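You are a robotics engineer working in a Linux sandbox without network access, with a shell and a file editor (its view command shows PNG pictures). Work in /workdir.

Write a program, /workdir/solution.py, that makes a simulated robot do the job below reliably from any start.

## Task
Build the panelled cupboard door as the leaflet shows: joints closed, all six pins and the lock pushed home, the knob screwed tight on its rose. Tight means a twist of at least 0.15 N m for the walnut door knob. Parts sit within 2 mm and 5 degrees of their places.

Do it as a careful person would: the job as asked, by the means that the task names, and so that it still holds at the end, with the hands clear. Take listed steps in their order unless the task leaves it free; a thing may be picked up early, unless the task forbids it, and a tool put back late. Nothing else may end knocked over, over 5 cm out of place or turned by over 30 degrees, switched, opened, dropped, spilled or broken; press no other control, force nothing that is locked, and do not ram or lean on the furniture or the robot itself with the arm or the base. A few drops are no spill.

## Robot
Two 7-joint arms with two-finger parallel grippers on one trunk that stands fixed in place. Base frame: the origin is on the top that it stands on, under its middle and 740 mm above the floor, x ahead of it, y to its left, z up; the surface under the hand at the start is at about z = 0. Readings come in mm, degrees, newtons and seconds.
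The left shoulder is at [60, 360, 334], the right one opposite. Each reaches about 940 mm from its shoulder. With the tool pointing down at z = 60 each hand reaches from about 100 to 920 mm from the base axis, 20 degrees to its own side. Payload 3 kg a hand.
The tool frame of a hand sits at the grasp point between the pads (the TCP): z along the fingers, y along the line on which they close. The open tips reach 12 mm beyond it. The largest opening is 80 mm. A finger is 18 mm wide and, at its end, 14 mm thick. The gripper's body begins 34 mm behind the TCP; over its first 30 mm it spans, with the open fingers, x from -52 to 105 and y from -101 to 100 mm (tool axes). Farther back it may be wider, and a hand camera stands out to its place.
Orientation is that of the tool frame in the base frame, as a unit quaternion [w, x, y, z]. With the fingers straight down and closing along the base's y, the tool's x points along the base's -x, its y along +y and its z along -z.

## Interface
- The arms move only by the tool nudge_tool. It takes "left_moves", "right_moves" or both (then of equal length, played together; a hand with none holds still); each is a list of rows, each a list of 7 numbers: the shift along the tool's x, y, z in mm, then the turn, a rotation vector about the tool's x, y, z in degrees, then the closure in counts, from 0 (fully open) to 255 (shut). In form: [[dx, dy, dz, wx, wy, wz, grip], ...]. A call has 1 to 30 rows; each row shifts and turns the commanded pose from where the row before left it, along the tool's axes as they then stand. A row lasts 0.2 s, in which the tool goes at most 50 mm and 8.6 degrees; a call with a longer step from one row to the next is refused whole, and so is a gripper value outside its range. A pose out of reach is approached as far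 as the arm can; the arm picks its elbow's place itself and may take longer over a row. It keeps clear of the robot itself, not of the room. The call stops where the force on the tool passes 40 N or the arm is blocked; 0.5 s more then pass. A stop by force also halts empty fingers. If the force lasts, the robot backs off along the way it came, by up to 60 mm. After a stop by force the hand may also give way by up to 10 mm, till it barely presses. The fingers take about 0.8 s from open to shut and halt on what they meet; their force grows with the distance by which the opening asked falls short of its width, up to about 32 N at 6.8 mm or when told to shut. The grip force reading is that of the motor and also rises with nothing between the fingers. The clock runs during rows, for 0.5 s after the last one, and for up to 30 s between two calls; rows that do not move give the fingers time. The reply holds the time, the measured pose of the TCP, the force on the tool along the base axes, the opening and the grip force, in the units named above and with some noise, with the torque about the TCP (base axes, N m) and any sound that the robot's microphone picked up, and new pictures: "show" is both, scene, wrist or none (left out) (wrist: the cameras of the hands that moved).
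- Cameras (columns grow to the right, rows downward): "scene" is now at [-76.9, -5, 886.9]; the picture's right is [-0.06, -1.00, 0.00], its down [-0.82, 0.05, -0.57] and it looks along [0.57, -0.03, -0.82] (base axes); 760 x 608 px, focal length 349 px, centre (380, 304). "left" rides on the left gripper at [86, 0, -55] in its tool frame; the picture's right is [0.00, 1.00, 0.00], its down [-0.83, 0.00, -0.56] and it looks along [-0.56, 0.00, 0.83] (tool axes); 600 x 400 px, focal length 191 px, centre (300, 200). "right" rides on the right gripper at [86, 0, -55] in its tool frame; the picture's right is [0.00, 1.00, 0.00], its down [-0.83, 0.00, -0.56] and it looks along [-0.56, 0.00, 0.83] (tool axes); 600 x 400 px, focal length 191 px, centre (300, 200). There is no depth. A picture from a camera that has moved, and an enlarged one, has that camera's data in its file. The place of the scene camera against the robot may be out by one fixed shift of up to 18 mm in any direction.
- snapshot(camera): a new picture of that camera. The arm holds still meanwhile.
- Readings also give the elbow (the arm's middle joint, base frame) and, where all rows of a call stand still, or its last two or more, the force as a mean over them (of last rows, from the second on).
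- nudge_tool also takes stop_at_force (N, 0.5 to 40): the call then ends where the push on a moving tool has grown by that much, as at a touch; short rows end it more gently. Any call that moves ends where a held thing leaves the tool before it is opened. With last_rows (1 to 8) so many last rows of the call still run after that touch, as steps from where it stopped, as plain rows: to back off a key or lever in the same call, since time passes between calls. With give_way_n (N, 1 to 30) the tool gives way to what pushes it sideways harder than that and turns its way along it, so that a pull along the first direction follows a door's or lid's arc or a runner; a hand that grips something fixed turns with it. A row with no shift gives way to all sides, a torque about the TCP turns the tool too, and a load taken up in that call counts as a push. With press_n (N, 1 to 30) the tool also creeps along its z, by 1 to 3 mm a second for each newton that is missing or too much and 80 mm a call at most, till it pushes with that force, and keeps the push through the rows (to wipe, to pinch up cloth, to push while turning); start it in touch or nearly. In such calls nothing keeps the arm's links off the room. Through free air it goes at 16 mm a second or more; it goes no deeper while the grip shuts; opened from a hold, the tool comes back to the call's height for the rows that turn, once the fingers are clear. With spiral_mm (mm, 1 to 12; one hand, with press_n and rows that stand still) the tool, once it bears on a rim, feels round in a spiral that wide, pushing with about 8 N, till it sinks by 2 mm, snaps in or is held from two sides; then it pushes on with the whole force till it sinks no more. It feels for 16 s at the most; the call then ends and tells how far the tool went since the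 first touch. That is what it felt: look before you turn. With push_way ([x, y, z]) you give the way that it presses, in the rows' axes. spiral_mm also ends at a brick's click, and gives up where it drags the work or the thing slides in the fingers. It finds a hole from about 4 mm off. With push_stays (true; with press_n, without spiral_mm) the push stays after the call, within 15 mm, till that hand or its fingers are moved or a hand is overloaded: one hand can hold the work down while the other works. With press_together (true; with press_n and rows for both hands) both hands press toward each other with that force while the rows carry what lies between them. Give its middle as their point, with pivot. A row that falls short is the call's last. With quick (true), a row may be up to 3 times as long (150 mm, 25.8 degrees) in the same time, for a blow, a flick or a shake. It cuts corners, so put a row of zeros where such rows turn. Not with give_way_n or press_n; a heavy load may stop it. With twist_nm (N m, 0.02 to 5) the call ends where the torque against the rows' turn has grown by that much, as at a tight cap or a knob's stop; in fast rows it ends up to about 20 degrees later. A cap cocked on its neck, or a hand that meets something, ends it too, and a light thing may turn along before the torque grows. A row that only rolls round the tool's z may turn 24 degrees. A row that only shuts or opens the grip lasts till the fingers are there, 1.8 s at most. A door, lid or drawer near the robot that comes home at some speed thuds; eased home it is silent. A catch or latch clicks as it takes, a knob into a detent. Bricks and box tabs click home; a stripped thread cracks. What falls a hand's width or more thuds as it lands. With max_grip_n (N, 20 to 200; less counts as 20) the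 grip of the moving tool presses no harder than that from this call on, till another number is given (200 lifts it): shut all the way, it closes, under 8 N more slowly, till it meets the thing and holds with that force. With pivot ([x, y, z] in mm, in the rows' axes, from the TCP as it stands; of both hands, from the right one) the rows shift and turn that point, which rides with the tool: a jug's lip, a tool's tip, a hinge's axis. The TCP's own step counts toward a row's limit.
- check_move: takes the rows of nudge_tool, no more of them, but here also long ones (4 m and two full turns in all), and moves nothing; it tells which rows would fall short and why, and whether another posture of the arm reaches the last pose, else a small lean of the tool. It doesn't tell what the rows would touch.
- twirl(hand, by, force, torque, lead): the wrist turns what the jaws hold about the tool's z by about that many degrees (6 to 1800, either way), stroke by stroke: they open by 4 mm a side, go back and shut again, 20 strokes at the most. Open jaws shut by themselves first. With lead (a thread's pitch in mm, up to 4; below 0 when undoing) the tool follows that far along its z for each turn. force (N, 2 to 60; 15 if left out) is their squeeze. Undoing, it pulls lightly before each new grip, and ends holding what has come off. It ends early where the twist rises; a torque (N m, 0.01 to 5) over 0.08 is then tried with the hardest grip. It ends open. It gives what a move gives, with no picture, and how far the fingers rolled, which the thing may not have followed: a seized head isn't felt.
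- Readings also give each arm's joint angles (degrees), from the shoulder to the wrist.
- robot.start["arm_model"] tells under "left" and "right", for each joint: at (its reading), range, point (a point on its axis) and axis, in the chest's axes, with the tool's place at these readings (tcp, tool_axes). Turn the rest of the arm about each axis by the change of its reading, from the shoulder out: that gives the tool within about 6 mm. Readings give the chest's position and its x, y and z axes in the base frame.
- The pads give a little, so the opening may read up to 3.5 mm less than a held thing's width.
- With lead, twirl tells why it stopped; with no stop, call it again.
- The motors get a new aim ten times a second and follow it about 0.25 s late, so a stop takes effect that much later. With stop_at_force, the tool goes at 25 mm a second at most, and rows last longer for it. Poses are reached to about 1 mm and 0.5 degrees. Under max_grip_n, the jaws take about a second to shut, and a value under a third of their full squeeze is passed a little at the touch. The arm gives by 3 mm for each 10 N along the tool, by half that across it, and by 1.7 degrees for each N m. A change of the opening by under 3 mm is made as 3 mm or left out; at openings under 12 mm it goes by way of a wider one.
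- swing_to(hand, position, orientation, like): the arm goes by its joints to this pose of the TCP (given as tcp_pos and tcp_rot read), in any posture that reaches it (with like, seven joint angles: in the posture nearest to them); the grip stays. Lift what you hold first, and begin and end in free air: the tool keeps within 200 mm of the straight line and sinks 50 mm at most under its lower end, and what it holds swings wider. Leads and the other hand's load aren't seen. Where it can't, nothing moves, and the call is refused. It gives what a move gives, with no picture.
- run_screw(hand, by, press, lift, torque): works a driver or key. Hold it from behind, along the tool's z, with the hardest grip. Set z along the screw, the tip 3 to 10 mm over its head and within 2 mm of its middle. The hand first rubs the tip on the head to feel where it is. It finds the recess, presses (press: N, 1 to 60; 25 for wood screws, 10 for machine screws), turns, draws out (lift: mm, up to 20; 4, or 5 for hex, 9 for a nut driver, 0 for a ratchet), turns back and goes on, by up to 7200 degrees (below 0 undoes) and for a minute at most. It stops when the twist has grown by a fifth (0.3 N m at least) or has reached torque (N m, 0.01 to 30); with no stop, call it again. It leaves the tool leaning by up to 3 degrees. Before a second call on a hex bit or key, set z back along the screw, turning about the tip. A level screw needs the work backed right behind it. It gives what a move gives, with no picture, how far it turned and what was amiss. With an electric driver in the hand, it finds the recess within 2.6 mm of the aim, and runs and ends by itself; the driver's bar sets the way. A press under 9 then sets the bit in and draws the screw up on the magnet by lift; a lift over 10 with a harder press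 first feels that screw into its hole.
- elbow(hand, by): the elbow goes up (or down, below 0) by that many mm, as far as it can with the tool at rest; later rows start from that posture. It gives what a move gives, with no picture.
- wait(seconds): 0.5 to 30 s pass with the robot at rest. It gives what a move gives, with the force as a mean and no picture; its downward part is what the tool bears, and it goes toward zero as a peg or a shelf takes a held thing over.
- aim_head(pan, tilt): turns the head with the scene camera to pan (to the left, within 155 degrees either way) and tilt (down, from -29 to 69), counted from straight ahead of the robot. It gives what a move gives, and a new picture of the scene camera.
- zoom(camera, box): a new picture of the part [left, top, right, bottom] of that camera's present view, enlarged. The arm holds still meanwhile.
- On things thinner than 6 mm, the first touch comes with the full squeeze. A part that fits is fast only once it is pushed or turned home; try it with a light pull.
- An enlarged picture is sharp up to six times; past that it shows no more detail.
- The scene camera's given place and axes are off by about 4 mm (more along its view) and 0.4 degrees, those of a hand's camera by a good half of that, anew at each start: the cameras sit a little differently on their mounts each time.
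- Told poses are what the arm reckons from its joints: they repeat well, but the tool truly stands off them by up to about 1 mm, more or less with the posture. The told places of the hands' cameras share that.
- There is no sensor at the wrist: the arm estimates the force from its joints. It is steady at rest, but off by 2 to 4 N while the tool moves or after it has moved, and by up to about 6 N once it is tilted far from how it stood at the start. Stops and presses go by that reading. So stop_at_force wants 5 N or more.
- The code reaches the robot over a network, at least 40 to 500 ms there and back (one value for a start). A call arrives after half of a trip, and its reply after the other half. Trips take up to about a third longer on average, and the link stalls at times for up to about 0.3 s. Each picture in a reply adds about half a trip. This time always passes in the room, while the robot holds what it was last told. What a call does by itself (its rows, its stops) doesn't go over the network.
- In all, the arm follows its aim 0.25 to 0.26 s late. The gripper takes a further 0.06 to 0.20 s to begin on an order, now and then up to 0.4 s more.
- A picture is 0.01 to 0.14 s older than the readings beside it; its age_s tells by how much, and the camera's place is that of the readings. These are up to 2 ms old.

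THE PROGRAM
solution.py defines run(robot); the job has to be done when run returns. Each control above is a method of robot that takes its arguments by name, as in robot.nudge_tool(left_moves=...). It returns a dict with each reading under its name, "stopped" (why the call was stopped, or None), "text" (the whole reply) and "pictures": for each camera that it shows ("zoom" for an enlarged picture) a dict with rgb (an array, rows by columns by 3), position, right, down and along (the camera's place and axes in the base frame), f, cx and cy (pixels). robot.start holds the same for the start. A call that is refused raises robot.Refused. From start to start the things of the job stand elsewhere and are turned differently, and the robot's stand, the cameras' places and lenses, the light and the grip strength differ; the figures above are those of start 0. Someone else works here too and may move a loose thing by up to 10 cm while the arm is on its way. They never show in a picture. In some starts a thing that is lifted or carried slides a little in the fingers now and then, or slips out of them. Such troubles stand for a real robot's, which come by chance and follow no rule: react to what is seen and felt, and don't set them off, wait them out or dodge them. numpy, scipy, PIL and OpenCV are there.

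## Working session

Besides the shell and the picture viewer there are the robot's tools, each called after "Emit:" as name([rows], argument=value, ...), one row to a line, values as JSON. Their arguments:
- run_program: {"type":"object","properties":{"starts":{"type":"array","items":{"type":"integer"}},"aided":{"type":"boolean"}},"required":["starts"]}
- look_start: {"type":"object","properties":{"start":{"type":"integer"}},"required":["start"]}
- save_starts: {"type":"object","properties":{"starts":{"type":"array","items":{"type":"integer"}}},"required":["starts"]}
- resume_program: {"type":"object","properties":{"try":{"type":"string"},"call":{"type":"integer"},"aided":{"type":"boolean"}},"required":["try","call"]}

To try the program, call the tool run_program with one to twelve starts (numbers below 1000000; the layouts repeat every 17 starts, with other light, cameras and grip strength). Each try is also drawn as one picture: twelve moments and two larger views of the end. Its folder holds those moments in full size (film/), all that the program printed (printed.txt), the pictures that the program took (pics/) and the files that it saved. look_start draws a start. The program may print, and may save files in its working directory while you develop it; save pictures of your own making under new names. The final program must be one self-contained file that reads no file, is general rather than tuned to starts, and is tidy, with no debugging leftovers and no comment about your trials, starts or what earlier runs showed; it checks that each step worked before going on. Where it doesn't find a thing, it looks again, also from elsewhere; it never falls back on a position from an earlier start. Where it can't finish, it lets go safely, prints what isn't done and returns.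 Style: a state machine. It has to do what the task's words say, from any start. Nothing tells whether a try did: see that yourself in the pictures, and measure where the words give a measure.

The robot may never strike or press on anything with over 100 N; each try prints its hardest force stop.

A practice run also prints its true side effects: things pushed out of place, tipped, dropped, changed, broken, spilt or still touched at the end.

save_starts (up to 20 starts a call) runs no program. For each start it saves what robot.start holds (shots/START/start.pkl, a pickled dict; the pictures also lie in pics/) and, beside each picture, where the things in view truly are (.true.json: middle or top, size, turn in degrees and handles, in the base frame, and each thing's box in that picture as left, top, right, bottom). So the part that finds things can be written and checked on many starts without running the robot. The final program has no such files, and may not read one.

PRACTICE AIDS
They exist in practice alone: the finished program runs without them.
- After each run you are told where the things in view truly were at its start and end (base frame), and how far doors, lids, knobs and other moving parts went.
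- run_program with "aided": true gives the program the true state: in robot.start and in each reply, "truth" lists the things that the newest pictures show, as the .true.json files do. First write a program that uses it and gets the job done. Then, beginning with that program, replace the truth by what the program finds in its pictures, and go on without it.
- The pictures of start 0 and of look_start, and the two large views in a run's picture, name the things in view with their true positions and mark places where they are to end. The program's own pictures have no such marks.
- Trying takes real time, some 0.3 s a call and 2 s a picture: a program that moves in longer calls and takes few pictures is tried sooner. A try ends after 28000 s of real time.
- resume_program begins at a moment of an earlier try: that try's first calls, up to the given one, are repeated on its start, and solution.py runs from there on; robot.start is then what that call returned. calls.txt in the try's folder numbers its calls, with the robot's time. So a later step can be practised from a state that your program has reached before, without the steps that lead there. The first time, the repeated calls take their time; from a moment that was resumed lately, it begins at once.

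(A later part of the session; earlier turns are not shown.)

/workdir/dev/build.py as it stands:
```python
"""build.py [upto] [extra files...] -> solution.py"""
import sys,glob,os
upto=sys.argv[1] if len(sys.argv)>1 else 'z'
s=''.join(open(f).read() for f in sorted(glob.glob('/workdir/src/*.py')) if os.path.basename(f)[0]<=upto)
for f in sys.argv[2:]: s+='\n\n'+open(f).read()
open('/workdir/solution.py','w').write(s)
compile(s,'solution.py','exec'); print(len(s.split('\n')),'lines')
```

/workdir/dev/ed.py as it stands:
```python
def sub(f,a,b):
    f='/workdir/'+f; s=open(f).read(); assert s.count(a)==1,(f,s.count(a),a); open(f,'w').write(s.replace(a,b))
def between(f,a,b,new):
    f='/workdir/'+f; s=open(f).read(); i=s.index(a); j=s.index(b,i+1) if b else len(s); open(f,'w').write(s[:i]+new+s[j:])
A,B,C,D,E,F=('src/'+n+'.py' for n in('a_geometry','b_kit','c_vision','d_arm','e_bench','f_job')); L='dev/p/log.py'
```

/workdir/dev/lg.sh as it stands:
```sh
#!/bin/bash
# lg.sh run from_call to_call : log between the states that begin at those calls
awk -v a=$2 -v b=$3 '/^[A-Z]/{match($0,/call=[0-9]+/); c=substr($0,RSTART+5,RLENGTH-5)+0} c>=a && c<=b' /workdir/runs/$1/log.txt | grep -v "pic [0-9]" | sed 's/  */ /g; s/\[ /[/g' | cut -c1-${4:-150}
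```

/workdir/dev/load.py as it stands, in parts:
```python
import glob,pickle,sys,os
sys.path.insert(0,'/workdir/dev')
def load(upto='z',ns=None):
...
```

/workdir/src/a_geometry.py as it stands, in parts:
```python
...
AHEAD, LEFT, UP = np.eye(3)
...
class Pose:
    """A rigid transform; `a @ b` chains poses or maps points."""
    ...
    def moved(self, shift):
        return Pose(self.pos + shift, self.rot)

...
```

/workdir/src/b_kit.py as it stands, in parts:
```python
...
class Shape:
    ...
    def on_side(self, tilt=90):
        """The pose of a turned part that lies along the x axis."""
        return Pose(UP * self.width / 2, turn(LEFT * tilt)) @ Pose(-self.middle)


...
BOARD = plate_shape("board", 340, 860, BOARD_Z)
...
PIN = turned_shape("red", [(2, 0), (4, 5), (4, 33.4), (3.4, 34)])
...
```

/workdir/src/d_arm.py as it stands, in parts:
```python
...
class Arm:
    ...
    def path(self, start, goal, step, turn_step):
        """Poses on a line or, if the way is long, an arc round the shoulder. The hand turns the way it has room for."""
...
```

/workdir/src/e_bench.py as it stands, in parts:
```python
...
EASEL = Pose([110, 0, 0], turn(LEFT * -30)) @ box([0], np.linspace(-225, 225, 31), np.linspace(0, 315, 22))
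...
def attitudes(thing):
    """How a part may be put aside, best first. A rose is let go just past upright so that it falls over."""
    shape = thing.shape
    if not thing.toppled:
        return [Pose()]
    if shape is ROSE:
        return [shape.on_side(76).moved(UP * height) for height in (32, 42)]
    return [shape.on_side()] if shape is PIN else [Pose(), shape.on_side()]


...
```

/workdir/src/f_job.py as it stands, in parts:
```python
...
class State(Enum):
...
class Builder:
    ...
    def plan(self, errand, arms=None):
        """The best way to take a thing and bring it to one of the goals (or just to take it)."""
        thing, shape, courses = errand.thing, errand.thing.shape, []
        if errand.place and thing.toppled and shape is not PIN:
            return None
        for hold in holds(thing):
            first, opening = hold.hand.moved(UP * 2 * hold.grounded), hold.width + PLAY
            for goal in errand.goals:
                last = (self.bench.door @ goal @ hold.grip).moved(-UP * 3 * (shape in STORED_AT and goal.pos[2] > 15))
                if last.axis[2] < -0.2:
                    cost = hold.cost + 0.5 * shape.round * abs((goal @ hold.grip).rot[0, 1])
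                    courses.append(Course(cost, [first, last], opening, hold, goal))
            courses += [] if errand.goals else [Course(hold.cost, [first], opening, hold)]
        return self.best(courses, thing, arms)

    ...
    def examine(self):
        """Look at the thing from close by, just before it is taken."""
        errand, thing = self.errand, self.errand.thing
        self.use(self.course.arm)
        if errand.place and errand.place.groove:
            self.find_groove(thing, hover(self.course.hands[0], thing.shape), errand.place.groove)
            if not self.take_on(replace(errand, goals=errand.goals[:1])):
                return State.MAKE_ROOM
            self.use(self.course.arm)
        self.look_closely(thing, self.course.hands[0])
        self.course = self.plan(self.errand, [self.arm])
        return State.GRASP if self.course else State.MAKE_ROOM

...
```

```bash
cd /workdir && grep -v "^      \|^    true\|^    fit" runs/023_start1/log.txt | sed 's/  */ /g' | cut -c1-210 | awk 'NR>25' | head -150
```

```text
 course right 1.06 grip [ 0. 0. 34.] 60 tilts [0, 0] w 8 goal [6.0 -89.0 25.0 y-60.0 t0]
EXAMINE pin 1 t=816 call=38
 loc PIN 0.90[57.8 62.6 29.4 y-0.2 t0]
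 course right 0.22 grip [ 0. 0. 34.] 59 tilts [0, 0] w 8 goal [6.0 -89.0 25.0 y-60.0 t0]
 cpu 3.0
GRASP pin 1 t=833 call=45
 grip [ 0. 0.1 34. ] 0.0
CARRY pin 1 t=844 call=50
 door moved [0.4 -0.4 0.9 y0.0 t0] now [440.2 46.3 0.9 y-0.3 t0]
 grip [ 0. 0.1 34. ] 0.0
SET_DOWN pin 1 t=848 call=54
INSPECT pin 1 t=859 call=60
 door moved [0.2 0.0 -0.0 y0.0 t0] now [440.4 46.3 0.8 y-0.3 t0]
 at [6.0 -89.0 12.1 y-0.0 t0] done
SURVEY pin 1 t=861 call=64
 loc PIN 0.91[165.6 259.1 10.6 y-0.2 t3] 0.88[141.7 25.3 11.1 y0.2 t2] 0.88[35.6 118.5 11.1 y0.5 t1] 0.79[168.1 260.0 16.2 y25.0 t95] 0.73[38.3 -64.2 15.2 y-95.1 t87]
 loc ROSE 0.50[171.1 36.2 18.0 y0.1 t1]
 loc LOCK 0.98[180.6 65.7 7.8 y0.1 t0]
 loc KNOB 0.52[39.0 -33.8 8.3 y-0.3 t2]
 cpu 2.7
CHOOSE pin 1 t=866 call=68
 course right 0.22 grip [ 0. 0. 34.] 59 tilts [0, 0] w 8 goal [6.0 -89.0 25.0 y-60.0 t0]
MAKE_ROOM pin 2 t=866 call=68
 loc KNOB
 SETBACK a part is not where it was seen
 course right 0.22 grip [ 0. 0. 34.] 59 tilts [0, 0] w 8 goal [6.0 -89.0 25.0 y-60.0 t0]
 cpu 2.8
RECOVER pin 2 t=884 call=78
FIND_BOARD pin 2 t=888 call=80
 loc BOARD 0.99[106.6 0.1 -0.7 y0.0 t1]
 loc EASEL_FOOT 0.66[-192.1 51.3 0.9 y0.6 t0]
 door moved [-0.5 0.3 -0.8 y-0.0 t0] now [439.9 46.6 0.0 y-0.3 t0]
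SURVEY pin 2 t=893 call=85
 loc PIN 0.94[153.4 1.2 11.1 y0.6 t11] 0.91[35.5 118.0 12.0 y0.5 t1] 0.86[142.2 25.1 12.0 y0.1 t2] 0.84[166.9 259.1 11.2 y-0.3 t2] 0.79[200.5 274.6 14.8 y-155.2 t85]
 loc ROSE
 loc LOCK 0.98[181.2 65.5 8.7 y0.1 t0]
 loc KNOB 0.68[163.4 20.3 8.9 y-0.0 t1]
 cpu 2.6
CHOOSE pin 2 t=893 call=87
 course right 1.00 grip [ 0. 0. 34.] 60 tilts [0, 0] w 8 goal [6.0 -5.0 25.0 y-60.0 t0]
 cpu 3.6
EXAMINE pin 2 t=893 call=88
 loc PIN 0.88[38.3 119.1 9.4 y1.0 t0]
 course right 1.82 grip [ 0. 0. 34.] 31 tilts [0, 0] w 8 goal [6.0 -5.0 25.0 y-30.0 t0]
GRASP pin 2 t=913 call=95
 grip [ 0.3 0.2 33.9] 0.0
CARRY pin 2 t=922 call=100
 door moved [-0.3 -0.1 0.1 y0.0 t0] now [439.7 46.5 0.1 y-0.3 t0]
 grip [ 0.3 0.2 33.9] 0.0
SET_DOWN pin 2 t=926 call=104
INSPECT pin 2 t=937 call=110
 door moved [0.3 0.4 0.2 y-0.1 t0] now [439.9 46.9 0.3 y-0.4 t0]
 at [6.0 -5.1 11.6 y-0.0 t0] done
SURVEY pin 2 t=939 call=114
 loc PIN 0.92[153.3 1.1 10.8 y0.6 t11] 0.89[142.5 24.9 11.6 y0.1 t1] 0.88[166.4 258.9 10.8 y-0.2 t2] 0.78[200.3 274.6 14.5 y-155.1 t85]
 loc ROSE
 loc LOCK 1.00[181.1 65.3 8.4 y0.0 t0]
 loc KNOB 0.67[163.5 20.2 8.5 y-0.0 t1]
 cpu 2.6
CHOOSE pin 2 t=947 call=119
 course left 0.50 grip [ 0. 0. 34.] -1 tilts [0, 0] w 8 goal [6.0 84.0 25.0 y0.0 t0]
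 cpu 4.0
EXAMINE pin 3 t=947 call=120
 loc PIN 0.87[162.2 257.6 22.7 y-0.4 t0]
 course left 0.11 grip [ 0. 0. 34.] -1 tilts [0, 0] w 8 goal [6.0 84.0 25.0 y0.0 t0]
 cpu 3.1
GRASP pin 3 t=963 call=127
 grip [-0.1 -0. 34. ] 0.0
CARRY pin 3 t=973 call=132
 door moved [-1.8 -1.1 0.2 y-0.2 t0] now [438.1 45.8 0.5 y-0.5 t0]
 grip [-0.1 -0. 34. ] 0.0
SET_DOWN pin 3 t=978 call=136
INSPECT pin 3 t=990 call=142
 door moved [-0.3 0.1 0.7 y-0.0 t0] now [437.8 45.9 1.2 y-0.6 t0]
 at [6.0 84.2 11.6 y0.0 t0] done
SURVEY pin 3 t=992 call=146
 loc PIN 0.91[155.0 2.8 9.9 y0.8 t11] 0.88[144.7 26.5 10.8 y0.1 t1] 0.75[41.0 -63.4 14.9 y-94.8 t87]
 loc ROSE
 loc LOCK 1.00[183.0 67.1 7.5 y0.0 t0]
 loc KNOB
 cpu 2.5
CHOOSE pin 3 t=996 call=150
 course left 1.75 grip [ 0. 0. 34.] -30 tilts [0, 0] w 8 goal [118.0 -89.0 25.0 y30.0 t0]
EXAMINE pin 4 t=996 call=151
 loc PIN 0.89[149.6 2.8 8.3 y1.3 t0]
MAKE_ROOM pin 4 t=1010 call=157
 SETBACK a part lies where it cannot be taken
RECOVER pin 4 t=1010 call=157
FIND_BOARD pin 4 t=1013 call=159
 loc BOARD 0.99[109.3 1.0 -1.1 y0.3 t1]
 loc EASEL_FOOT 0.64[-192.2 51.3 0.8 y0.6 t0]
 door moved [2.2 0.7 -1.2 y0.3 t0] now [440.0 46.6 0.0 y-0.3 t0]
SURVEY pin 4 t=1018 call=164
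 loc PIN 0.90[153.4 1.2 11.1 y0.7 t11] 0.86[142.0 25.1 12.0 y0.1 t2] 0.77[173.0 28.9 12.9 y-173.1 t81]
 loc ROSE
 loc LOCK 1.00[181.1 65.4 8.7 y0.1 t0]
 loc KNOB 0.67[163.5 20.3 8.9 y0.0 t1]
 cpu 2.5
CHOOSE pin 4 t=1018 call=166
 cpu 4.9
MAKE_ROOM pin 4 t=1018 call=166
 loc PIN 0.89[149.0 1.2 9.8 y0.4 t0]
CHOOSE pin 4 t=1042 call=176
 course right 2.06 grip [ 0. 0. 34.] 60 tilts [0, 0] w 8 goal [118.0 -89.0 25.0 y-60.0 t0]
EXAMINE pin 4 t=1042 call=177
 loc PIN 0.89[148.7 1.2 9.5 y0.4 t0]
 course right 1.97 grip [ 0. 0. 34.] 60 tilts [0, 0] w 8 goal [118.0 -89.0 25.0 y-60.0 t0]
GRASP pin 4 t=1053 call=184
 grip [-0.2 -0.3 33.1] 0.0
CARRY pin 4 t=1061 call=189
 door moved [0.3 0.4 1.0 y0.1 t0] now [440.2 47.0 1.0 y-0.2 t0]
 grip [-0.2 -0.3 33.1] 0.0
SET_DOWN pin 4 t=1065 call=193
INSPECT pin 4 t=1076 call=199
 door moved [-0.0 0.5 0.1 y-0.1 t0] now [440.2 47.5 1.1 y-0.3 t0]
 at [118.0 -89.0 11.6 y-0.0 t0] done
SURVEY pin 4 t=1078 call=203
 loc PIN 0.73[145.0 21.1 15.7 y117.9 t90] 0.71[38.7 -65.3 14.7 y-95.1 t87]
 loc ROSE
 loc LOCK 0.98[180.8 64.4 7.6 y0.0 t1]
 loc KNOB 0.74[163.4 19.5 7.4 y0.1 t1]
 cpu 2.6
CHOOSE pin 4 t=1083 call=207
MAKE_ROOM pin 5 t=1083 call=207
 loc PIN 0.83[133.3 19.6 32.2 y118.3 t89]
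 cpu 3.8
CHOOSE pin 5 t=1104 call=217
MAKE_ROOM pin 5 t=1104 call=217
 course right 2.37 grip [-8.2 0. 29.1] 118 tilts [0, 1] w 8 goal [217.0 -50.0 13.0 y180.0 t90]
 cpu 4.8
EXAMINE pin 5 t=1104 call=219
 loc PIN 0.82[133.4 19.7 31.8 y118.6 t89]
 cpu 6.4
MAKE_ROOM pin 5 t=1120 call=225
 SETBACK a part lies where it cannot be taken
RECOVER pin 5 t=1120 call=225
FIND_BOARD pin 5 t=1128 call=227
 loc BOARD 0.99[106.9 -1.1 -1.0 y-0.0 t1]
 loc EASEL_FOOT 0.65[-192.2 51.4 0.8 y0.6 t0]
 door moved [-0.2 -1.0 -1.1 y-0.0 t0] now [440.0 46.6 0.0 y-0.3 t0]
SURVEY pin 5 t=1134 call=232
 loc PIN 0.77[145.1 22.1 16.8 y117.9 t90] 0.75[38.9 -64.3 15.8 y-95.3 t87]
 loc ROSE
 loc LOCK 0.99[181.2 65.4 8.7 y0.1 t0]
 loc KNOB 0.76[163.7 20.3 8.5 y0.1 t1]
 cpu 2.5
CHOOSE pin 5 t=1134 call=234
MAKE_ROOM pin 5 t=1134 call=234
 loc PIN 0.83[133.6 20.6 33.0 y118.3 t89]
 cpu 3.9
```

View /workdir/runs/023_start1/film.png

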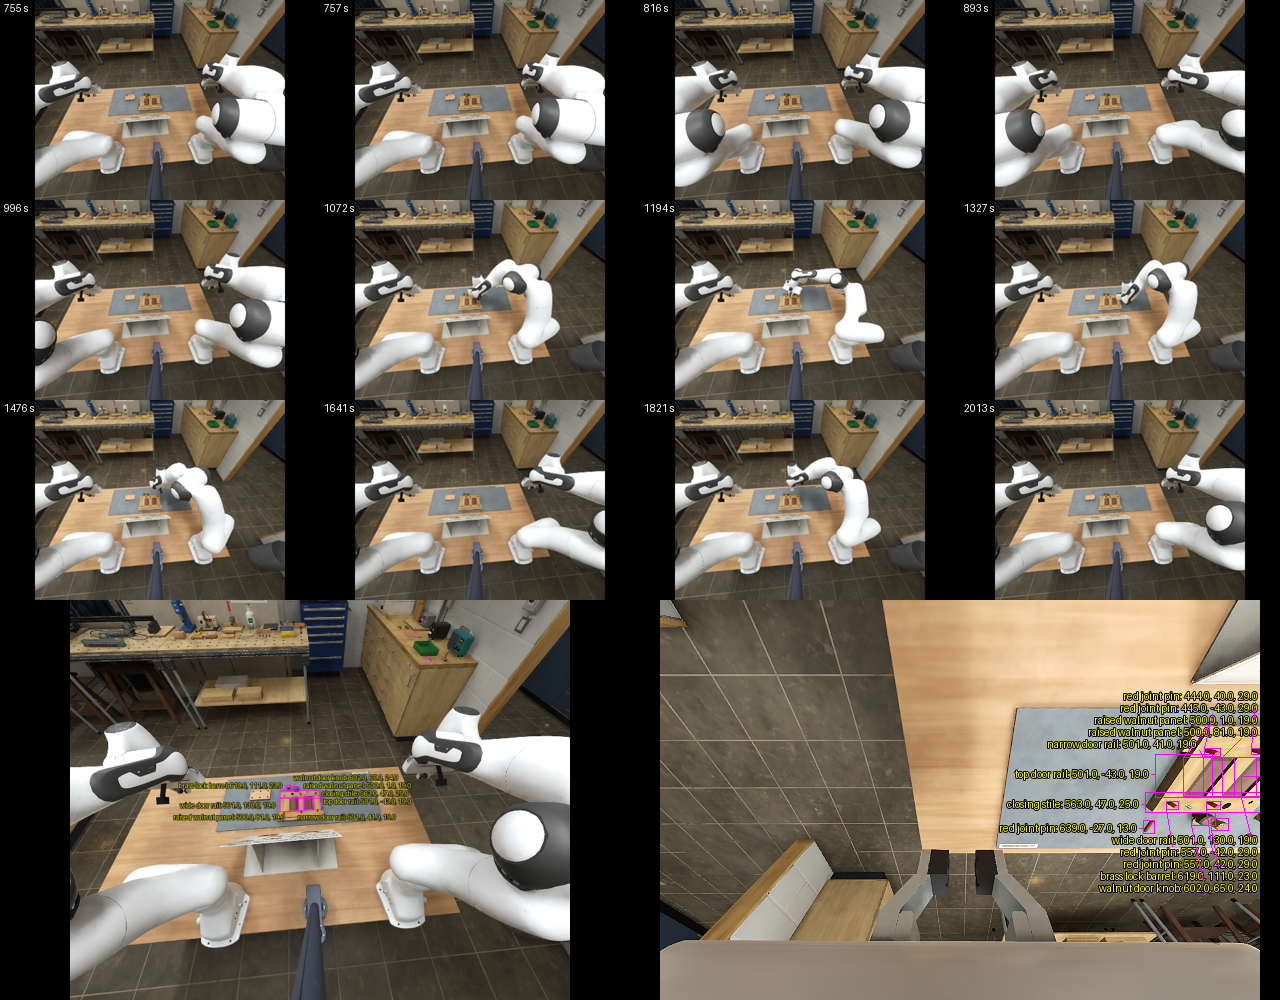

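```bash
cd /workdir && awk '/^[A-Z]/{match($0,/call=[0-9]+/); c=substr($0,RSTART+5,RLENGTH-5)+0} c>=234 && c<=400' runs/023_start1/log.txt | grep -v "^      \|^    true\|^    fit\|loc [RLKBE]\|cpu\|door moved" | sed 's/  */ /g; s/ t=[0-9]*//' | cut -c1-120 | tr '\n' ';' | sed 's/;\([A-Z]\)/\n\1/g' | cut -c1-200
```

```text
CHOOSE pin 5 call=234
MAKE_ROOM pin 5 call=234; loc PIN 0.83[133.6 20.6 33.0 y118.3 t89]
CHOOSE pin 5 call=243; course right 2.74 grip [-11.1 0. 30.2] 118 tilts [40, 49] w 8 goal [118.0 -5.0 25.0 y150.0 t0]
EXAMINE pin 5 call=244; loc PIN 0.82[133.6 20.6 33.4 y118.6 t89]; course right 2.38 grip [-11.1 -0. 30.1] 118 tilts [40, 49] w 8 goal [118.0 -5.0 25.0 y150.0 t0]
GRASP pin 5 call=251; grip [-11.1 0. 30. ] 49.1
CARRY pin 5 call=257; grip [-11.1 0. 30. ] 49.1
SET_DOWN pin 5 call=261
INSPECT pin 5 call=274; at [118.0 -5.1 11.9 y-0.0 t0] done
SURVEY pin 5 call=278; loc PIN 0.74[38.2 -66.5 15.7 y-94.9 t87]
CHOOSE pin 5 call=283
MAKE_ROOM pin 6 call=283; loc PIN 0.79[27.4 -65.6 33.3 y-90.1 t91]
CHOOSE pin 6 call=293
MAKE_ROOM pin 6 call=293; course right 3.97 grip [-8. -0. 16.9] 0 tilts [0, 1] w 34.0 goal [80.0 -158.0 13.0 y-90.0 t90]
EXAMINE pin 6 call=295; loc PIN 0.82[27.2 -65.8 33.9 y-90.1 t92]; course right 3.74 grip [-7.7 -0. 16.8] 0 tilts [0, 2] w 34.0 goal [80.0 -158.0 13.0 y-90.0 t90]
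GRASP pin 6 call=302; grip [-7.7 -0.4 16.8] 91.8
CARRY pin 6 call=308; grip [-7.7 -0.4 16.8] 91.8
SET_DOWN pin 6 call=311
SURVEY pin 6 call=344; loc PIN 0.76[74.1 -158.2 16.6 y-88.2 t93]
CHOOSE pin 6 call=348
MAKE_ROOM pin 6 call=348; course right 0.57 grip [-8.2 0. 28.5] 92 tilts [0, 3] w 8 goal [103.0 -175.0 13.0 y0.0 t90]
EXAMINE pin 6 call=350; loc PIN 0.81[78.3 -158.5 13.4 y-89.4 t91]; course right 0.38 grip [-8.2 0. 28.8] 90 tilts [0, 2] w 8 goal [137.0 -175.0 13.0 y180.0 t90]
GRASP pin 6 call=357; grip [-8.2 0. 28.3] 91.6
CARRY pin 6 call=363; grip [-8.2 0. 28.3] 91.6
SET_DOWN pin 6 call=366
SURVEY pin 6 call=371; loc PIN 0.86[107.4 -176.7 12.1 y0.1 t7]
CHOOSE pin 6 call=375; course right 0.26 grip [ 0. 0. 34.] 0 tilts [0, 0] w 8 goal [118.0 84.0 25.0 y0.0 t0]
EXAMINE pin 6 call=376; loc PIN 0.81[137.1 -177.0 13.8 y-180.0 t92]
MAKE_ROOM pin 6 call=382; course right 0.01 grip [-8.2 0. 28.8] 0 tilts [0, 2] w 8 goal [197.0 -175.0 13.0 y180.0 t90]
EXAMINE pin 6 call=384; loc PIN 0.83[137.0 -176.9 13.5 y-179.8 t91]; course right 0.01 grip [-8.2 -0. 28.8] 0 tilts [0, 2] w 8 goal [197.0 -175.0 13.0 y180.0 t90]
GRASP pin 6 call=391; grip [-8.2 -0. 29. ] 91.6
CARRY pin 6 call=396; grip [-8.2 -0. 29. ] 91.6
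SET_DOWN pin 6 call=399;
```

```bash
cd /workdir && python3 - <<'E'
import sys; sys.path.insert(0,'/workdir/dev')
from ed import *
sub(F,"hold.hand.moved(UP * 2 * hold.grounded)","hold.hand.moved(UP * 4 * hold.grounded)")
sub(F,"return State.GRASP if self.course else State.MAKE_ROOM","return State.GRASP if self.course else State.CHOOSE")
sub(E,"    return [shape.on_side()] if shape is PIN else [Pose(), shape.on_side()]","    return [Pose(), shape.on_side()]")
E
python3 dev/build.py z dev/p/log.py
```

```text
1720 lines
```

Emit:
run_program(starts=[3,4,5,7,12,15], aided=true)

```text
start 3: the program ran to its end; ended at 1164 s after 708 calls; force stops 0; side effects: none; picture: runs/024_start3/film.png
truly, at the start (base frame, mm): top door rail middle [480.0, -317.0, 19.0], turned -87.0 degrees; narrow door rail middle [480.0, -240.0, 19.0], turned 88.0 degrees; wide door rail middle [556.0, -452.0, 19.0], turned -74.0 degrees; raised walnut panel middle [458.0, 145.0, 19.0], turned 93.0 degrees; raised walnut panel middle [458.0, 250.0, 19.0], turned 86.0 degrees; closing stile middle [640.0, -268.0, 25.0], turned -77.0 degrees; red joint pin middle [562.0, 125.0, 29.0], turned 90.0 degrees; red joint pin middle [562.0, 167.0, 29.0], turned 90.0 degrees; red joint pin middle [562.0, 209.0, 29.0], turned 90.0 degrees; red joint pin middle [604.0, 125.0, 29.0], turned 90.0 degrees; red joint pin middle [604.0, 167.0, 29.0], turned 90.0 degrees; red joint pin middle [604.0, 209.0, 29.0], turned 90.0 degrees; brass lock barrel middle [667.0, 322.0, 23.0], turned 173.0 degrees; brass knob rose middle [672.0, 145.0, 21.0], turned 90.0 degrees; walnut door knob middle [692.0, 86.0, 24.0], turned 111.0 degrees; cupboard door kit board middle [550.0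, -55.0, 12.0], turned 90.0 degrees
truly, at the end (base frame, mm): top door rail middle [501.0, -143.0, 19.0], turned 90.0 degrees; narrow door rail middle [501.0, -59.0, 19.0], turned 90.0 degrees; wide door rail middle [501.0, 30.0, 19.0], turned 90.0 degrees; raised walnut panel middle [502.0, -19.0, 19.0], turned 90.0 degrees; raised walnut panel middle [501.0, -99.0, 19.0], turned 90.0 degrees; closing stile middle [563.0, -55.0, 25.0], turned 90.0 degrees; red joint pin middle [445.0, 29.0, 29.0], turned 102.0 degrees; red joint pin middle [445.0, -60.0, 29.0], turned 34.0 degrees; red joint pin middle [557.0, -60.0, 29.0], turned 57.0 degrees; red joint pin middle [445.0, -144.0, 29.0], turned 34.0 degrees; red joint pin middle [557.0, -144.0, 29.0], turned 34.0 degrees; red joint pin middle [557.0, 29.0, 29.0], turned 79.0 degrees; brass lock barrel middle [566.0, -14.0, 25.0], turned 91.0 degrees; brass knob rose middle [565.0, -102.0, 31.0], turned 92.0 degrees; walnut door knob middle [565.0, -102.0, 48.0], turned 86.0 degrees
The door is built.
GUIDE wide rail: the fingers met something on their @181 
INSPECT wide rail: the wide rail is not at its place @194 
real 1311 cpu 127

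start 4: the program ran to its end; ended at 969 s after 639 calls; force stops 0; side effects: none; picture: runs/024_start4/film.png
truly, at the start (base frame, mm): top door rail middle [423.0, -322.0, 19.0], turned 164.0 degrees; narrow door rail middle [480.0, -190.0, 19.0], turned 88.0 degrees; wide door rail middle [550.0, -411.0, 19.0], turned -175.0 degrees; raised walnut panel middle [426.0, 188.0, 19.0], turned -92.0 degrees; raised walnut panel middle [409.0, 313.0, 19.0], turned 107.0 degrees; closing stile middle [628.0, -59.0, 25.0], turned 97.0 degrees; red joint pin middle [562.0, 175.0, 29.0], turned 90.0 degrees; red joint pin middle [562.0, 217.0, 29.0], turned 90.0 degrees; red joint pin middle [562.0, 259.0, 29.0], turned 90.0 degrees; red joint pin middle [604.0, 175.0, 29.0], turned 90.0 degrees; red joint pin middle [604.0, 217.0, 29.0], turned 90.0 degrees; red joint pin middle [604.0, 259.0, 29.0], turned 90.0 degrees; brass lock barrel middle [625.0, 413.0, 23.0], turned -45.0 degrees; brass knob rose middle [672.0, 195.0, 21.0], turned 90.0 degrees; walnut door knob middle [610.0, 127.0, 24.0], turned 168.0 degrees; hanging stile middle [439.0, -5.0, 19.0], turned 90.0 degrees
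truly, at the end (base frame, mm): top door rail middle [501.0, -94.0, 19.0], turned 90.0 degrees; narrow door rail middle [501.0, -10.0, 19.0], turned 90.0 degrees; wide door rail middle [501.0, 79.0, 19.0], turned 90.0 degrees; raised walnut panel middle [500.0, -50.0, 19.0], turned -90.0 degrees; raised walnut panel middle [501.0, 30.0, 19.0], turned 90.0 degrees; closing stile middle [563.0, -5.0, 25.0], turned 90.0 degrees; red joint pin middle [556.0, -10.0, 29.0], turned 96.0 degrees; red joint pin middle [556.0, 79.0, 29.0], turned 79.0 degrees; red joint pin middle [445.0, -10.0, 29.0], turned 58.0 degrees; red joint pin middle [445.0, 79.0, 29.0], turned 79.0 degrees; red joint pin middle [556.0, -94.0, 29.0], turned 79.0 degrees; red joint pin middle [445.0, -94.0, 29.0], turned 91.0 degrees; brass lock barrel middle [566.0, 35.0, 25.0], turned -90.0 degrees; brass knob rose middle [565.0, -52.0, 31.0], turned 90.0 degrees; walnut door knob middle [565.0, -52.0, 48.0], turned 111.0 degrees
The door is built.
real 1201 cpu 127

start 5: the program ran to its end; ended at 943 s after 635 calls; force stops 0; side effects: none; picture: runs/024_start5/film.png
truly, at the start (base frame, mm): top door rail middle [480.0, -217.0, 19.0], turned -87.0 degrees; narrow door rail middle [461.0, -151.0, 19.0], turned -87.0 degrees; wide door rail middle [510.0, -371.0, 19.0], turned 124.0 degrees; raised walnut panel middle [458.0, 245.0, 19.0], turned 93.0 degrees; raised walnut panel middle [441.0, 361.0, 19.0], turned -8.0 degrees; closing stile middle [632.0, -286.0, 25.0], turned -97.0 degrees; red joint pin middle [562.0, 225.0, 29.0], turned 90.0 degrees; red joint pin middle [562.0, 267.0, 29.0], turned 90.0 degrees; red joint pin middle [562.0, 309.0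, 29.0], turned 90.0 degrees; red joint pin middle [604.0, 225.0, 29.0], turned 90.0 degrees; red joint pin middle [604.0, 267.0, 29.0], turned 90.0 degrees; red joint pin middle [604.0, 309.0, 29.0], turned 90.0 degrees; brass lock barrel middle [730.0, 150.0, 14.0], turned 83.0 degrees; brass knob rose middle [672.0, 245.0, 21.0], turned 90.0 degrees; walnut door knob middle [699.0, 1.0, 24.0], turned -87.0 degrees; cupboard door kit board middle [550.0, 45.0, 12.0], turned 90.0 degrees
truly, at the end (base frame, mm): top door rail middle [501.0, -44.0, 19.0], turned 90.0 degrees; narrow door rail middle [501.0, 40.0, 19.0], turned -90.0 degrees; wide door rail middle [501.0, 129.0, 19.0], turned 90.0 degrees; raised walnut panel middle [501.0, 80.0, 19.0], turned 90.0 degrees; raised walnut panel middle [501.0, 0.0, 19.0], turned -90.0 degrees; closing stile middle [563.0, 45.0, 25.0], turned 90.0 degrees; red joint pin middle [445.0, 40.0, 29.0], turned 90.0 degrees; red joint pin middle [445.0, 129.0, 29.0], turned 82.0 degrees; red joint pin middle [445.0, -44.0, 29.0], turned 91.0 degrees; red joint pin middle [556.0, -44.0, 29.0], turned 84.0 degrees; red joint pin middle [556.0, 129.0, 29.0], turned 82.0 degrees; red joint pin middle [556.0, 40.0, 29.0], turned 90.0 degrees; brass lock barrel middle [565.0, 85.0, 25.0], turned 90.0 degrees; brass knob rose middle [564.0, -2.0, 31.0], turned 62.0 degrees; walnut door knob middle [565.0, -2.0, 48.0], turned -112.0 degrees
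The door is built.
real 1180 cpu 111

start 7: the program ran to its end; ended at 1282 s after 751 calls; force stops 0; side effects: none; picture: runs/024_start7/film.png
truly, at the start (base frame, mm): top door rail middle [591.0, -360.0, 19.0], turned 94.0 degrees; narrow door rail middle [455.0, -247.0, 19.0], turned -174.0 degrees; wide door rail middle [447.0, -450.0, 19.0], turned 68.0 degrees; raised walnut panel middle [476.0, 152.0, 19.0], turned 106.0 degrees; raised walnut panel middle [458.0, 250.0, 19.0], turned 86.0 degrees; closing stile middle [660.0, -213.0, 25.0], turned 131.0 degrees; red joint pin middle [562.0, 125.0, 29.0], turned 90.0 degrees; red joint pin middle [562.0, 167.0, 29.0], turned 90.0 degrees; red joint pin middle [562.0, 209.0, 29.0], turned 90.0 degrees; red joint pin middle [604.0, 125.0, 29.0], turned 90.0 degrees; red joint pin middle [604.0, 167.0, 29.0], turned 90.0 degrees; red joint pin middle [604.0, 209.0, 29.0], turned 90.0 degrees; brass lock barrel middle [516.0, 327.0, 23.0], turned 145.0 degrees; brass knob rose middle [672.0, 145.0, 21.0], turned 90.0 degrees; walnut door knob middle [567.0, 270.0, 24.0], turned 29.0 degrees; cupboard door kit board middle [550.0, -55.0, 12.0], turned 90.0 degrees
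truly, at the end (base frame, mm): top door rail middle [501.0, -143.0, 19.0], turned 90.0 degrees; narrow door rail middle [501.0, -59.0, 19.0], turned -90.0 degrees; wide door rail middle [501.0, 30.0, 19.0], turned 90.0 degrees; raised walnut panel middle [500.0, -99.0, 19.0], turned 90.0 degrees; raised walnut panel middle [500.0, -19.0, 19.0], turned 91.0 degrees; closing stile middle [563.0, -55.0, 25.0], turned 90.0 degrees; red joint pin middle [445.0, 29.0, 29.0], turned 101.0 degrees; red joint pin middle [445.0, -144.0, 29.0], turned 35.0 degrees; red joint pin middle [445.0, -60.0, 29.0], turned 34.0 degrees; red joint pin middle [557.0, -144.0, 29.0], turned 56.0 degrees; red joint pin middle [557.0, -60.0, 29.0], turned 34.0 degrees; red joint pin middle [557.0, 29.0, 29.0], turned 101.0 degrees; brass lock barrel middle [566.0, -15.0, 25.0], turned 90.0 degrees; brass knob rose middle [565.0, -102.0, 31.0], turned 91.0 degrees; walnut door knob middle [565.0, -102.0, 48.0], turned -28.0 degrees
The door is built.
SET_DOWN top rail: the held thing left the tool; the  @125 
GUIDE top rail: the fingers met something on their @167 
INSPECT top rail: the top rail is not at its place @180 
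real 1422 cpu 167

start 12: the program ran to its end; ended at 1397 s after 963 calls; force stops 0; side effects: none; picture: runs/024_start12/film.png
truly, at the start (base frame, mm): top door rail middle [423.0, -379.0, 19.0], turned 92.0 degrees; narrow door rail middle [480.0, -290.0, 19.0], turned 88.0 degrees; wide door rail middle [445.0, -535.0, 19.0], turned 13.0 degrees; raised walnut panel middle [462.0, 120.0, 19.0], turned -85.0 degrees; raised walnut panel middle [458.0, 200.0, 19.0], turned 86.0 degrees; closing stile middle [630.0, -174.0, 25.0], turned -168.0 degrees; red joint pin middle [562.0, 75.0, 29.0], turned 90.0 degrees; red joint pin middle [562.0, 117.0, 29.0], turned 90.0 degrees; red joint pin middle [562.0, 159.0, 29.0], turned 90.0 degrees; red joint pin middle [604.0, 75.0, 29.0], turned 90.0 degrees; red joint pin middle [604.0, 117.0, 29.0], turned 90.0 degrees; red joint pin middle [604.0, 159.0, 29.0], turned 90.0 degrees; brass lock barrel middle [600.0, 298.0, 23.0], turned -6.0 degrees; brass knob rose middle [672.0, 95.0, 21.0], turned 90.0 degrees; walnut door knob middle [662.0, 148.0, 24.0], turned 117.0 degrees; cupboard door kit board middle [550.0, -105.0, 12.0], turned 90.0 degrees
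truly, at the end (base frame, mm): top door rail middle [503.0, -192.0, 19.0], turned 91.0 degrees; narrow door rail middle [503.0, -109.0, 19.0], turned 91.0 degrees; wide door rail middle [501.0, -20.0, 19.0], turned 91.0 degrees; raised walnut panel middle [501.0, -69.0, 19.0], turned -90.0 degrees; raised walnut panel middle [502.0, -149.0, 19.0], turned 91.0 degrees; closing stile middle [566.0, -103.0, 25.0], turned 89.0 degrees; red joint pin middle [445.0, -20.0, 29.0], turned 98.0 degrees; red joint pin middle [447.0, -194.0, 29.0], turned 34.0 degrees; red joint pin middle [559.0, -192.0, 29.0], turned 33.0 degrees; red joint pin middle [446.0, -110.0, 29.0], turned 57.0 degrees; red joint pin middle [560.0, -108.0, 29.0], turned 56.0 degrees; red joint pin middle [559.0, -20.0, 40.0], turned 10.0 degrees; brass lock barrel middle [600.0, 298.0, 23.0], turned -6.0 degrees; brass knob rose middle [672.0, 95.0, 21.0], turned 90.0 degrees; walnut door knob middle [662.0, 148.0, 24.0], turned 117.0 degrees
Not done: pin 6, rose, lock, knob, squaring up (last trouble: None).
real 1628 cpu 124

start 15: the program ran to its end; ended at 1156 s after 677 calls; force stops 0; side effects: none; picture: runs/024_start15/film.png
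truly, at the start (base frame, mm): top door rail middle [480.0, -417.0, 19.0], turned -87.0 degrees; narrow door rail middle [480.0, -340.0, 19.0], turned 88.0 degrees; wide door rail middle [422.0, -548.0, 19.0], turned 4.0 degrees; raised walnut panel middle [509.0, 40.0, 19.0], turned -172.0 degrees; raised walnut panel middle [458.0, 150.0, 19.0], turned 86.0 degrees; closing stile middle [598.0, -506.0, 25.0], turned -95.0 degrees; red joint pin middle [562.0, 25.0, 29.0], turned 90.0 degrees; red joint pin middle [562.0, 67.0, 29.0], turned 90.0 degrees; red joint pin middle [562.0, 109.0, 29.0], turned 90.0 degrees; red joint pin middle [604.0, 25.0, 29.0], turned 90.0 degrees; red joint pin middle [604.0, 67.0, 29.0], turned 90.0 degrees; red joint pin middle [604.0, 109.0, 29.0], turned 90.0 degrees; brass lock barrel middle [666.0, -143.0, 23.0], turned 156.0 degrees; brass knob rose middle [672.0, 45.0, 21.0], turned 90.0 degrees; walnut door knob middle [607.0, 171.0, 24.0], turned 103.0 degrees; hanging stile middle [439.0, -155.0, 19.0], turned 90.0 degrees
truly, at the end (base frame, mm): top door rail middle [501.0, -244.0, 19.0], turned 90.0 degrees; narrow door rail middle [501.0, -160.0, 19.0], turned 90.0 degrees; wide door rail middle [501.0, -71.0, 19.0], turned 90.0 degrees; raised walnut panel middle [502.0, -121.0, 19.0], turned 90.0 degrees; raised walnut panel middle [501.0, -201.0, 19.0], turned 89.0 degrees; closing stile middle [563.0, -155.0, 25.0], turned 90.0 degrees; red joint pin middle [445.0, -71.0, 29.0], turned 56.0 degrees; red joint pin middle [557.0, -244.0, 29.0], turned 56.0 degrees; red joint pin middle [445.0, -160.0, 29.0], turned 33.0 degrees; red joint pin middle [557.0, -160.0, 29.0], turned 56.0 degrees; red joint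 pin middle [557.0, -71.0, 29.0], turned 56.0 degrees; red joint pin middle [445.0, -244.0, 29.0], turned 56.0 degrees; brass lock barrel middle [566.0, -115.0, 25.0], turned 92.0 degrees; brass knob rose middle [565.0, -203.0, 31.0], turned 60.0 degrees; walnut door knob middle [565.0, -202.0, 48.0], turned 46.0 degrees; hanging stile middle [439.0, -155.0, 19.0], turned 90.0 degrees
The door is built.
real 1350 cpu 126
```

```bash
cd /workdir && cat > dev/st.sh <<'E'
#!/bin/bash
# st.sh run from to : one line per state
awk -v a=$2 -v b=$3 '/^[A-Z]/{match($0,/call=[0-9]+/); c=substr($0,RSTART+5,RLENGTH-5)+0} c>=a && c<=b' /workdir/runs/$1/log.txt | grep -v "^      \|^    fit\|cpu\|loc BOARD\|loc EASEL" | awk '/^[A-Z]/{s=$1} !(s=="SURVEY" && /loc/) && !(s=="CHOOSE" && /course/)' | sed 's/  */ /g; s/ t=[0-9]*//; s/\[ /[/g; s/ now .*//; s/call=/@/' | tr '\n' ';' | sed 's/;\([A-Z]\)/\n\1/g' | cut -c1-${4:-170} | grep -v "^CHOOSE\|^SURVEY"
E
chmod +x dev/st.sh; dev/st.sh 024_start12 0 2000 | grep "INSPECT\|GUIDE\|PUSH\|PRESS" | head -48 | cut -c1-150
```

```text
INSPECT narrow rail @60; true [101.1 -4.5] z[9.0, 29.0] y0 t0; door moved [-0.3 0.2 0.1 y0.0 t0]; at [100.8 -5.0 9.0 y-0.2 t0] 
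GUIDE narrow rail @64
INSPECT narrow rail @73; true [62.4 -4.8] z[9.0, 29.0] y0 t0; door moved [-0.0 -0.1 -0.0 y-0.0 t0]; at [62.1 -5.2 9.0 y-0.1 t0] done
INSPECT top rail @129; true [100.5 -88.7] z[9.0, 29.0] y0 t0; door moved [-0.1 -0.3 0.1 y0.0 t0]; at [99.8 -89.1 9.0 y0.4 t0] 
GUIDE top rail @133
INSPECT top rail @142; true [62.5 -89.4] z[9.0, 29.0] y0 t0; door moved [-0.0 0.2 0.0 y-0.0 t0]; at [62.1 -89.3 8.9 y-0.1 t0] done
INSPECT wide rail @176; true [100.4 83.5] z[9.0, 29.0] y0 t0; door moved [0.1 -0.1 -0.3 y0.0 t0]; at [100.0 83.8 9.1 y-0.1 t0] 
GUIDE wide rail @180
INSPECT wide rail @189; true [62.3 84.5] z[9.0, 29.0] y0 t0; door moved [-0.2 0.2 -0.1 y-0.0 t0]; at [62.2 84.0 9.0 y-0.2 t0] done
INSPECT upper panel @215; true [180.6 -44.5] z[9.0, 29.0] y0 t0; door moved [0.2 0.1 0.6 y0.0 t0]; at [180.7 -45.1 8.8 y-0.4 t0] 
GUIDE upper panel @219
INSPECT upper panel @228; true [119.4 -43.8] z[9.0, 29.0] y0 t0; door moved [0.0 0.1 -0.1 y-0.1 t0]; at [119.4 -44.4 8.9 y-0.5 t0] 
PUSH upper panel @232
INSPECT upper panel @240; true [61.4 -43.8] z[9.0, 29.0] y0 t0; door moved [-0.0 0.1 -0.0 y0.0 t0]; at [61.4 -45.0 9.0 y-0.1 t0] done
INSPECT lower panel @266; true [61.4 -43.9] z[9.0, 29.0] y0 t0; door moved [0.1 -0.3 -0.0 y-0.0 t0]; at [187.2 35.7 8.9 y-0.9 t0] 
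GUIDE lower panel @270
INSPECT lower panel @279; true [118.3 36.5] z[9.0, 29.0] y-180 t0; door moved [0.0 0.1 -0.1 y0.0 t0]; at [118.2 35.9 9.0 y-0.3 t0] 
PUSH lower panel @283
INSPECT lower panel @291; true [61.3 36.3] z[9.0, 29.0] y-180 t0; door moved [-0.0 -0.2 0.0 y0.0 t0]; at [61.8 35.0 9.0 y-0.1 t0] done
INSPECT closing stile @317; true [156.3 -0.5] z[9.0, 41.0] y0 t0; door moved [0.0 0.2 -0.1 y-0.2 t0]; at [156.4 -0.8 9.4 y0.5 t0] 
GUIDE closing stile @321
INSPECT closing stile @329; true [154.3 0.8] z[9.0, 41.0] y0 t0; door moved [0.0 -0.0 -0.1 y-0.0 t0]; at [153.8 0.2 9.4 y0.1 t0] 
PUSH closing stile @333
INSPECT closing stile @341; true [124.3 0.7] z[9.0, 41.0] y0 t0; door moved [-0.3 -0.2 0.0 y0.0 t0]; at [124.0 0.4 9.3 y0.2 t0] done
INSPECT pin 1 @373; true [7.3 -88.5] z[12.0, 46.0] y-58 t0; door moved [0.2 -0.1 -0.2 y0.2 t0]; at [6.0 -89.1 12.0 y-0.0 t0] done
INSPECT pin 2 @403; true [7. -4.2] z[12.0, 46.0] y-31 t0; door moved [0.6 0.2 0.2 y-0.2 t0]; at [6.0 -5.1 12.2 y-0.0 t0] done
INSPECT pin 3 @434; true [6.7 84.8] z[12.0, 46.0] y1 t0; door moved [-0.0 -0.5 0.7 y-0.1 t0]; at [6.0 84.2 11.8 y0.0 t0] done
INSPECT pin 4 @464; true [118. -89.] z[12.0, 46.0] y-59 t0; door moved [-0.3 -0.3 0.1 y-0.3 t0]; at [118.0 -88.8 13.0 y0.0 t0] done
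INSPECT pin 5 @495; true [119.8 -4.2] z[12.0, 46.0] y-31 t0; door moved [1.0 0.5 -0.1 y-0.4 t0]; at [118.0 -4.9 12.7 y0.0 t0] done
INSPECT pin 6 @525; true [116.6 84.3] z[22.0, 57.0] y-56 t11; door moved [0.4 0.2 -0.2 y-0.4 t0]; at [118.0 84.1 16.8 y0.0 t0] 
PRESS pin 6 @529
INSPECT pin 6 @535; true [115.6 84.9] z[22.0, 57.0] y-56 t11; door moved [0.2 0.3 0.2 y-0.1 t0]; at [118.0 84.1 16.8 y0.0 t0] 
PRESS pin 6 @539
INSPECT pin 6 @544; true [116.3 84.8] z[22.0, 57.0] y-56 t11; door moved [0.2 0.5 0.0 y-0.1 t0]; at [118.0 84.1 16.7 y0.0 t0] 
PRESS pin 6 @548
INSPECT pin 6 @553; true [116. 84.5] z[22.0, 57.0] y-56 t11; door moved [-0.0 0.4 0.1 y-0.1 t0]; at [118.0 84.1 16.6 y0.0 t0] 
PRESS pin 6 @557
INSPECT pin 6 @562; true [115.9 84.3] z[22.0, 57.0] y-56 t12; door moved [0.3 0.1 -0.2 y-0.0 t0]; at [118.0 84.1 16.6 y0.0 t0] 
PRESS pin 6 @566
INSPECT pin 6 @571; true [115.5 85.3] z[22.0, 57.0] y-56 t11; door moved [-0.1 0.3 -0.1 y-0.1 t0]; at [118.0 84.1 16.7 y0.0 t0] 
PRESS pin 6 @575
INSPECT pin 6 @580; true [116.5 85.1] z[22.0, 57.0] y-57 t11; door moved [0.2 0.3 0.1 y-0.1 t0]; at [118.0 84.0 16.9 y0.0 t0] 
PRESS pin 6 @584
INSPECT pin 6 @589; true [116.2 84.9] z[22.0, 57.0] y-57 t11; door moved [0.3 0.3 -0.1 y-0.1 t0]; at [118.0 84.0 17.0 y0.0 t0] 
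PRESS pin 6 @593
INSPECT pin 6 @598; true [115.8 84.8] z[22.0, 57.0] y-57 t12; door moved [0.0 0.2 -0.1 y-0.0 t0]; at [118.0 84.0 16.8 y-0.0 t0] 
PRESS pin 6 @602
INSPECT pin 6 @607; true [115.7 84.6] z[22.0, 57.0] y-57 t12; door moved [-0.0 0.1 0.1 y-0.0 t0]; at [118.0 84.0 16.6 y0.0 t0] 
```

```bash
cd /workdir && dev/lg.sh 024_start12 454 529 130 | grep -v "fit\|loc\|check\|cpu\|course\|true\|^SURVEY\|^CHOOSE" | awk '/^[A-Z]/{s=$1} s=="SET_DOWN"||s=="CARRY"||s=="INSPECT"' | sed 's/nudge//; s/j3=[-0-9]* e[0-9]*//'
```

```text
CARRY pin 4 t=776 call=454
 #456  r [118.6 -89.2 87.7] y-0 w7.0 g30 F[1.8 -1.7 -0.1]  
 door moved [0.1 0.8 -0.7 y-0.1 t0] now [439.4 -105.5 -0.1 y-0.2 t0]
 grip [0.2 0.4 34.4] 0.0
SET_DOWN pin 4 t=783 call=458
 #460  r [117.9 -89.4 88.5] y0 w7.0 g30 F[1.9 -1.7 -0.6]  
 #461  r [118.3 -88.6 65.6] y-0 w7.0 g30 F[1.5 -2.6 1. ]  
 #462  r [118.4 -89.3 54.4] y0 w7.0 g30 F[1.7 -2.4 -0.2]  
 #463  r [118.5 -88.9 46.6] y0 w7.0 g29 F[1.2 -2.9 0.8]  TOUCH 
 #464  r [118.5 -89. 46.5] y0 w15.0 g0 F[1.3 -2.9 0.3]  
INSPECT pin 4 t=795 call=464
 #467  r [118.4 -88.9 99.8] y0 w15.0 g0 F[0.5 -2.7 -0.7]  
 door moved [-0.3 -0.3 0.1 y-0.3 t0] now [439.1 -105.8 0.0 y-0.5 t0]
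 at [118.0 -88.8 13.0 y0.0 t0] done
 #470  r [-17.6 -373.1 300.4] y0 w15.0 g0 F[0.2 -0.9 0.4]  
 #471 swing r [-17.9 -372.8 300.7] y0 w15.0 g0 F[1.2 -2.6 0.1]  
CARRY pin 5 t=831 call=485
 #487  r [118.5 -5.7 87.7] y0 w7.0 g30 F[0.7 -0.4 -0.8]  
 door moved [0.1 -0.0 -0.3 y0.0 t0] now [439.2 -105.8 -0.2 y-0.4 t0]
 grip [-0.4 -0.2 35.2] 0.0
SET_DOWN pin 5 t=836 call=489
 #491  r [118.2 -5.1 89.5] y-0 w7.0 g30 F[0.3 -0.4 -0.8]  
 #492  r [117. -4.7 65.7] y-0 w7.0 g30 F[0.9 -0.8 -0.2]  
 #493  r [118.1 -4.9 55.3] y-0 w7.0 g30 F[-0.1 -1.4 -1.3]  
 #494  r [118.2 -4.8 47.5] y-0 w7.0 g30 F[-0.2 -1.5 0.2]  TOUCH 
 #495  r [118.2 -4.8 47.5] y-0 w15.0 g0 F[0. -1.5 -0.2]  
INSPECT pin 5 t=848 call=495
 #498  r [117.8 -4.7 99.9] y-0 w15.0 g0 F[-0.4 -2.8 0.1]  
 door moved [1.0 0.5 -0.1 y-0.4 t0] now [440.3 -105.3 -0.4 y-0.8 t0]
 at [118.0 -4.9 12.7 y0.0 t0] done
 #501  r [-14.2 -375.7 300.3] y1 w15.0 g0 F[1.3 -2. -0.6]  
CARRY pin 6 t=879 call=515
 #517  r [119.3 83.2 88.8] y0 w7.0 g30 F[0. -2.2 -0.9]  
 door moved [0.0 -0.3 -0.1 y0.0 t0] now [440.3 -105.6 -0.4 y-0.8 t0]
 grip [0.2 0.3 34.2] 0.0
SET_DOWN pin 6 t=884 call=519
 #521  r [117.8 84.6 87.5] y-0 w7.0 g30 F[0.4 -3.3 -0.3]  
 #522  r [118.2 83.8 65.2] y0 w7.0 g31 F[-0.1 -2.8 -1.1]  
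 #523  r [118.8 84.2 57.5] y-0 w7.0 g30 F[0.3 -2.9 -0.6]  TOUCH 
 #524  r [119.1 84.5 57.5] y-0 w7.0 g30 F[0.2 -3.2 0.1]  TOUCH 
 #525  r [119.1 84.4 57.4] y-0 w15.0 g0 F[0.4 -3.5 -1.4]  
INSPECT pin 6 t=894 call=525
 #528  r [118. 83.9 99.4] y-0 w15.0 g0 F[0.7 -2.9 -0.4]  
 door moved [0.4 0.2 -0.2 y-0.4 t0] now [440.7 -105.5 -0.6 y-1.2 t0]
 at [118.0 84.1 16.8 y0.0 t0] 
```

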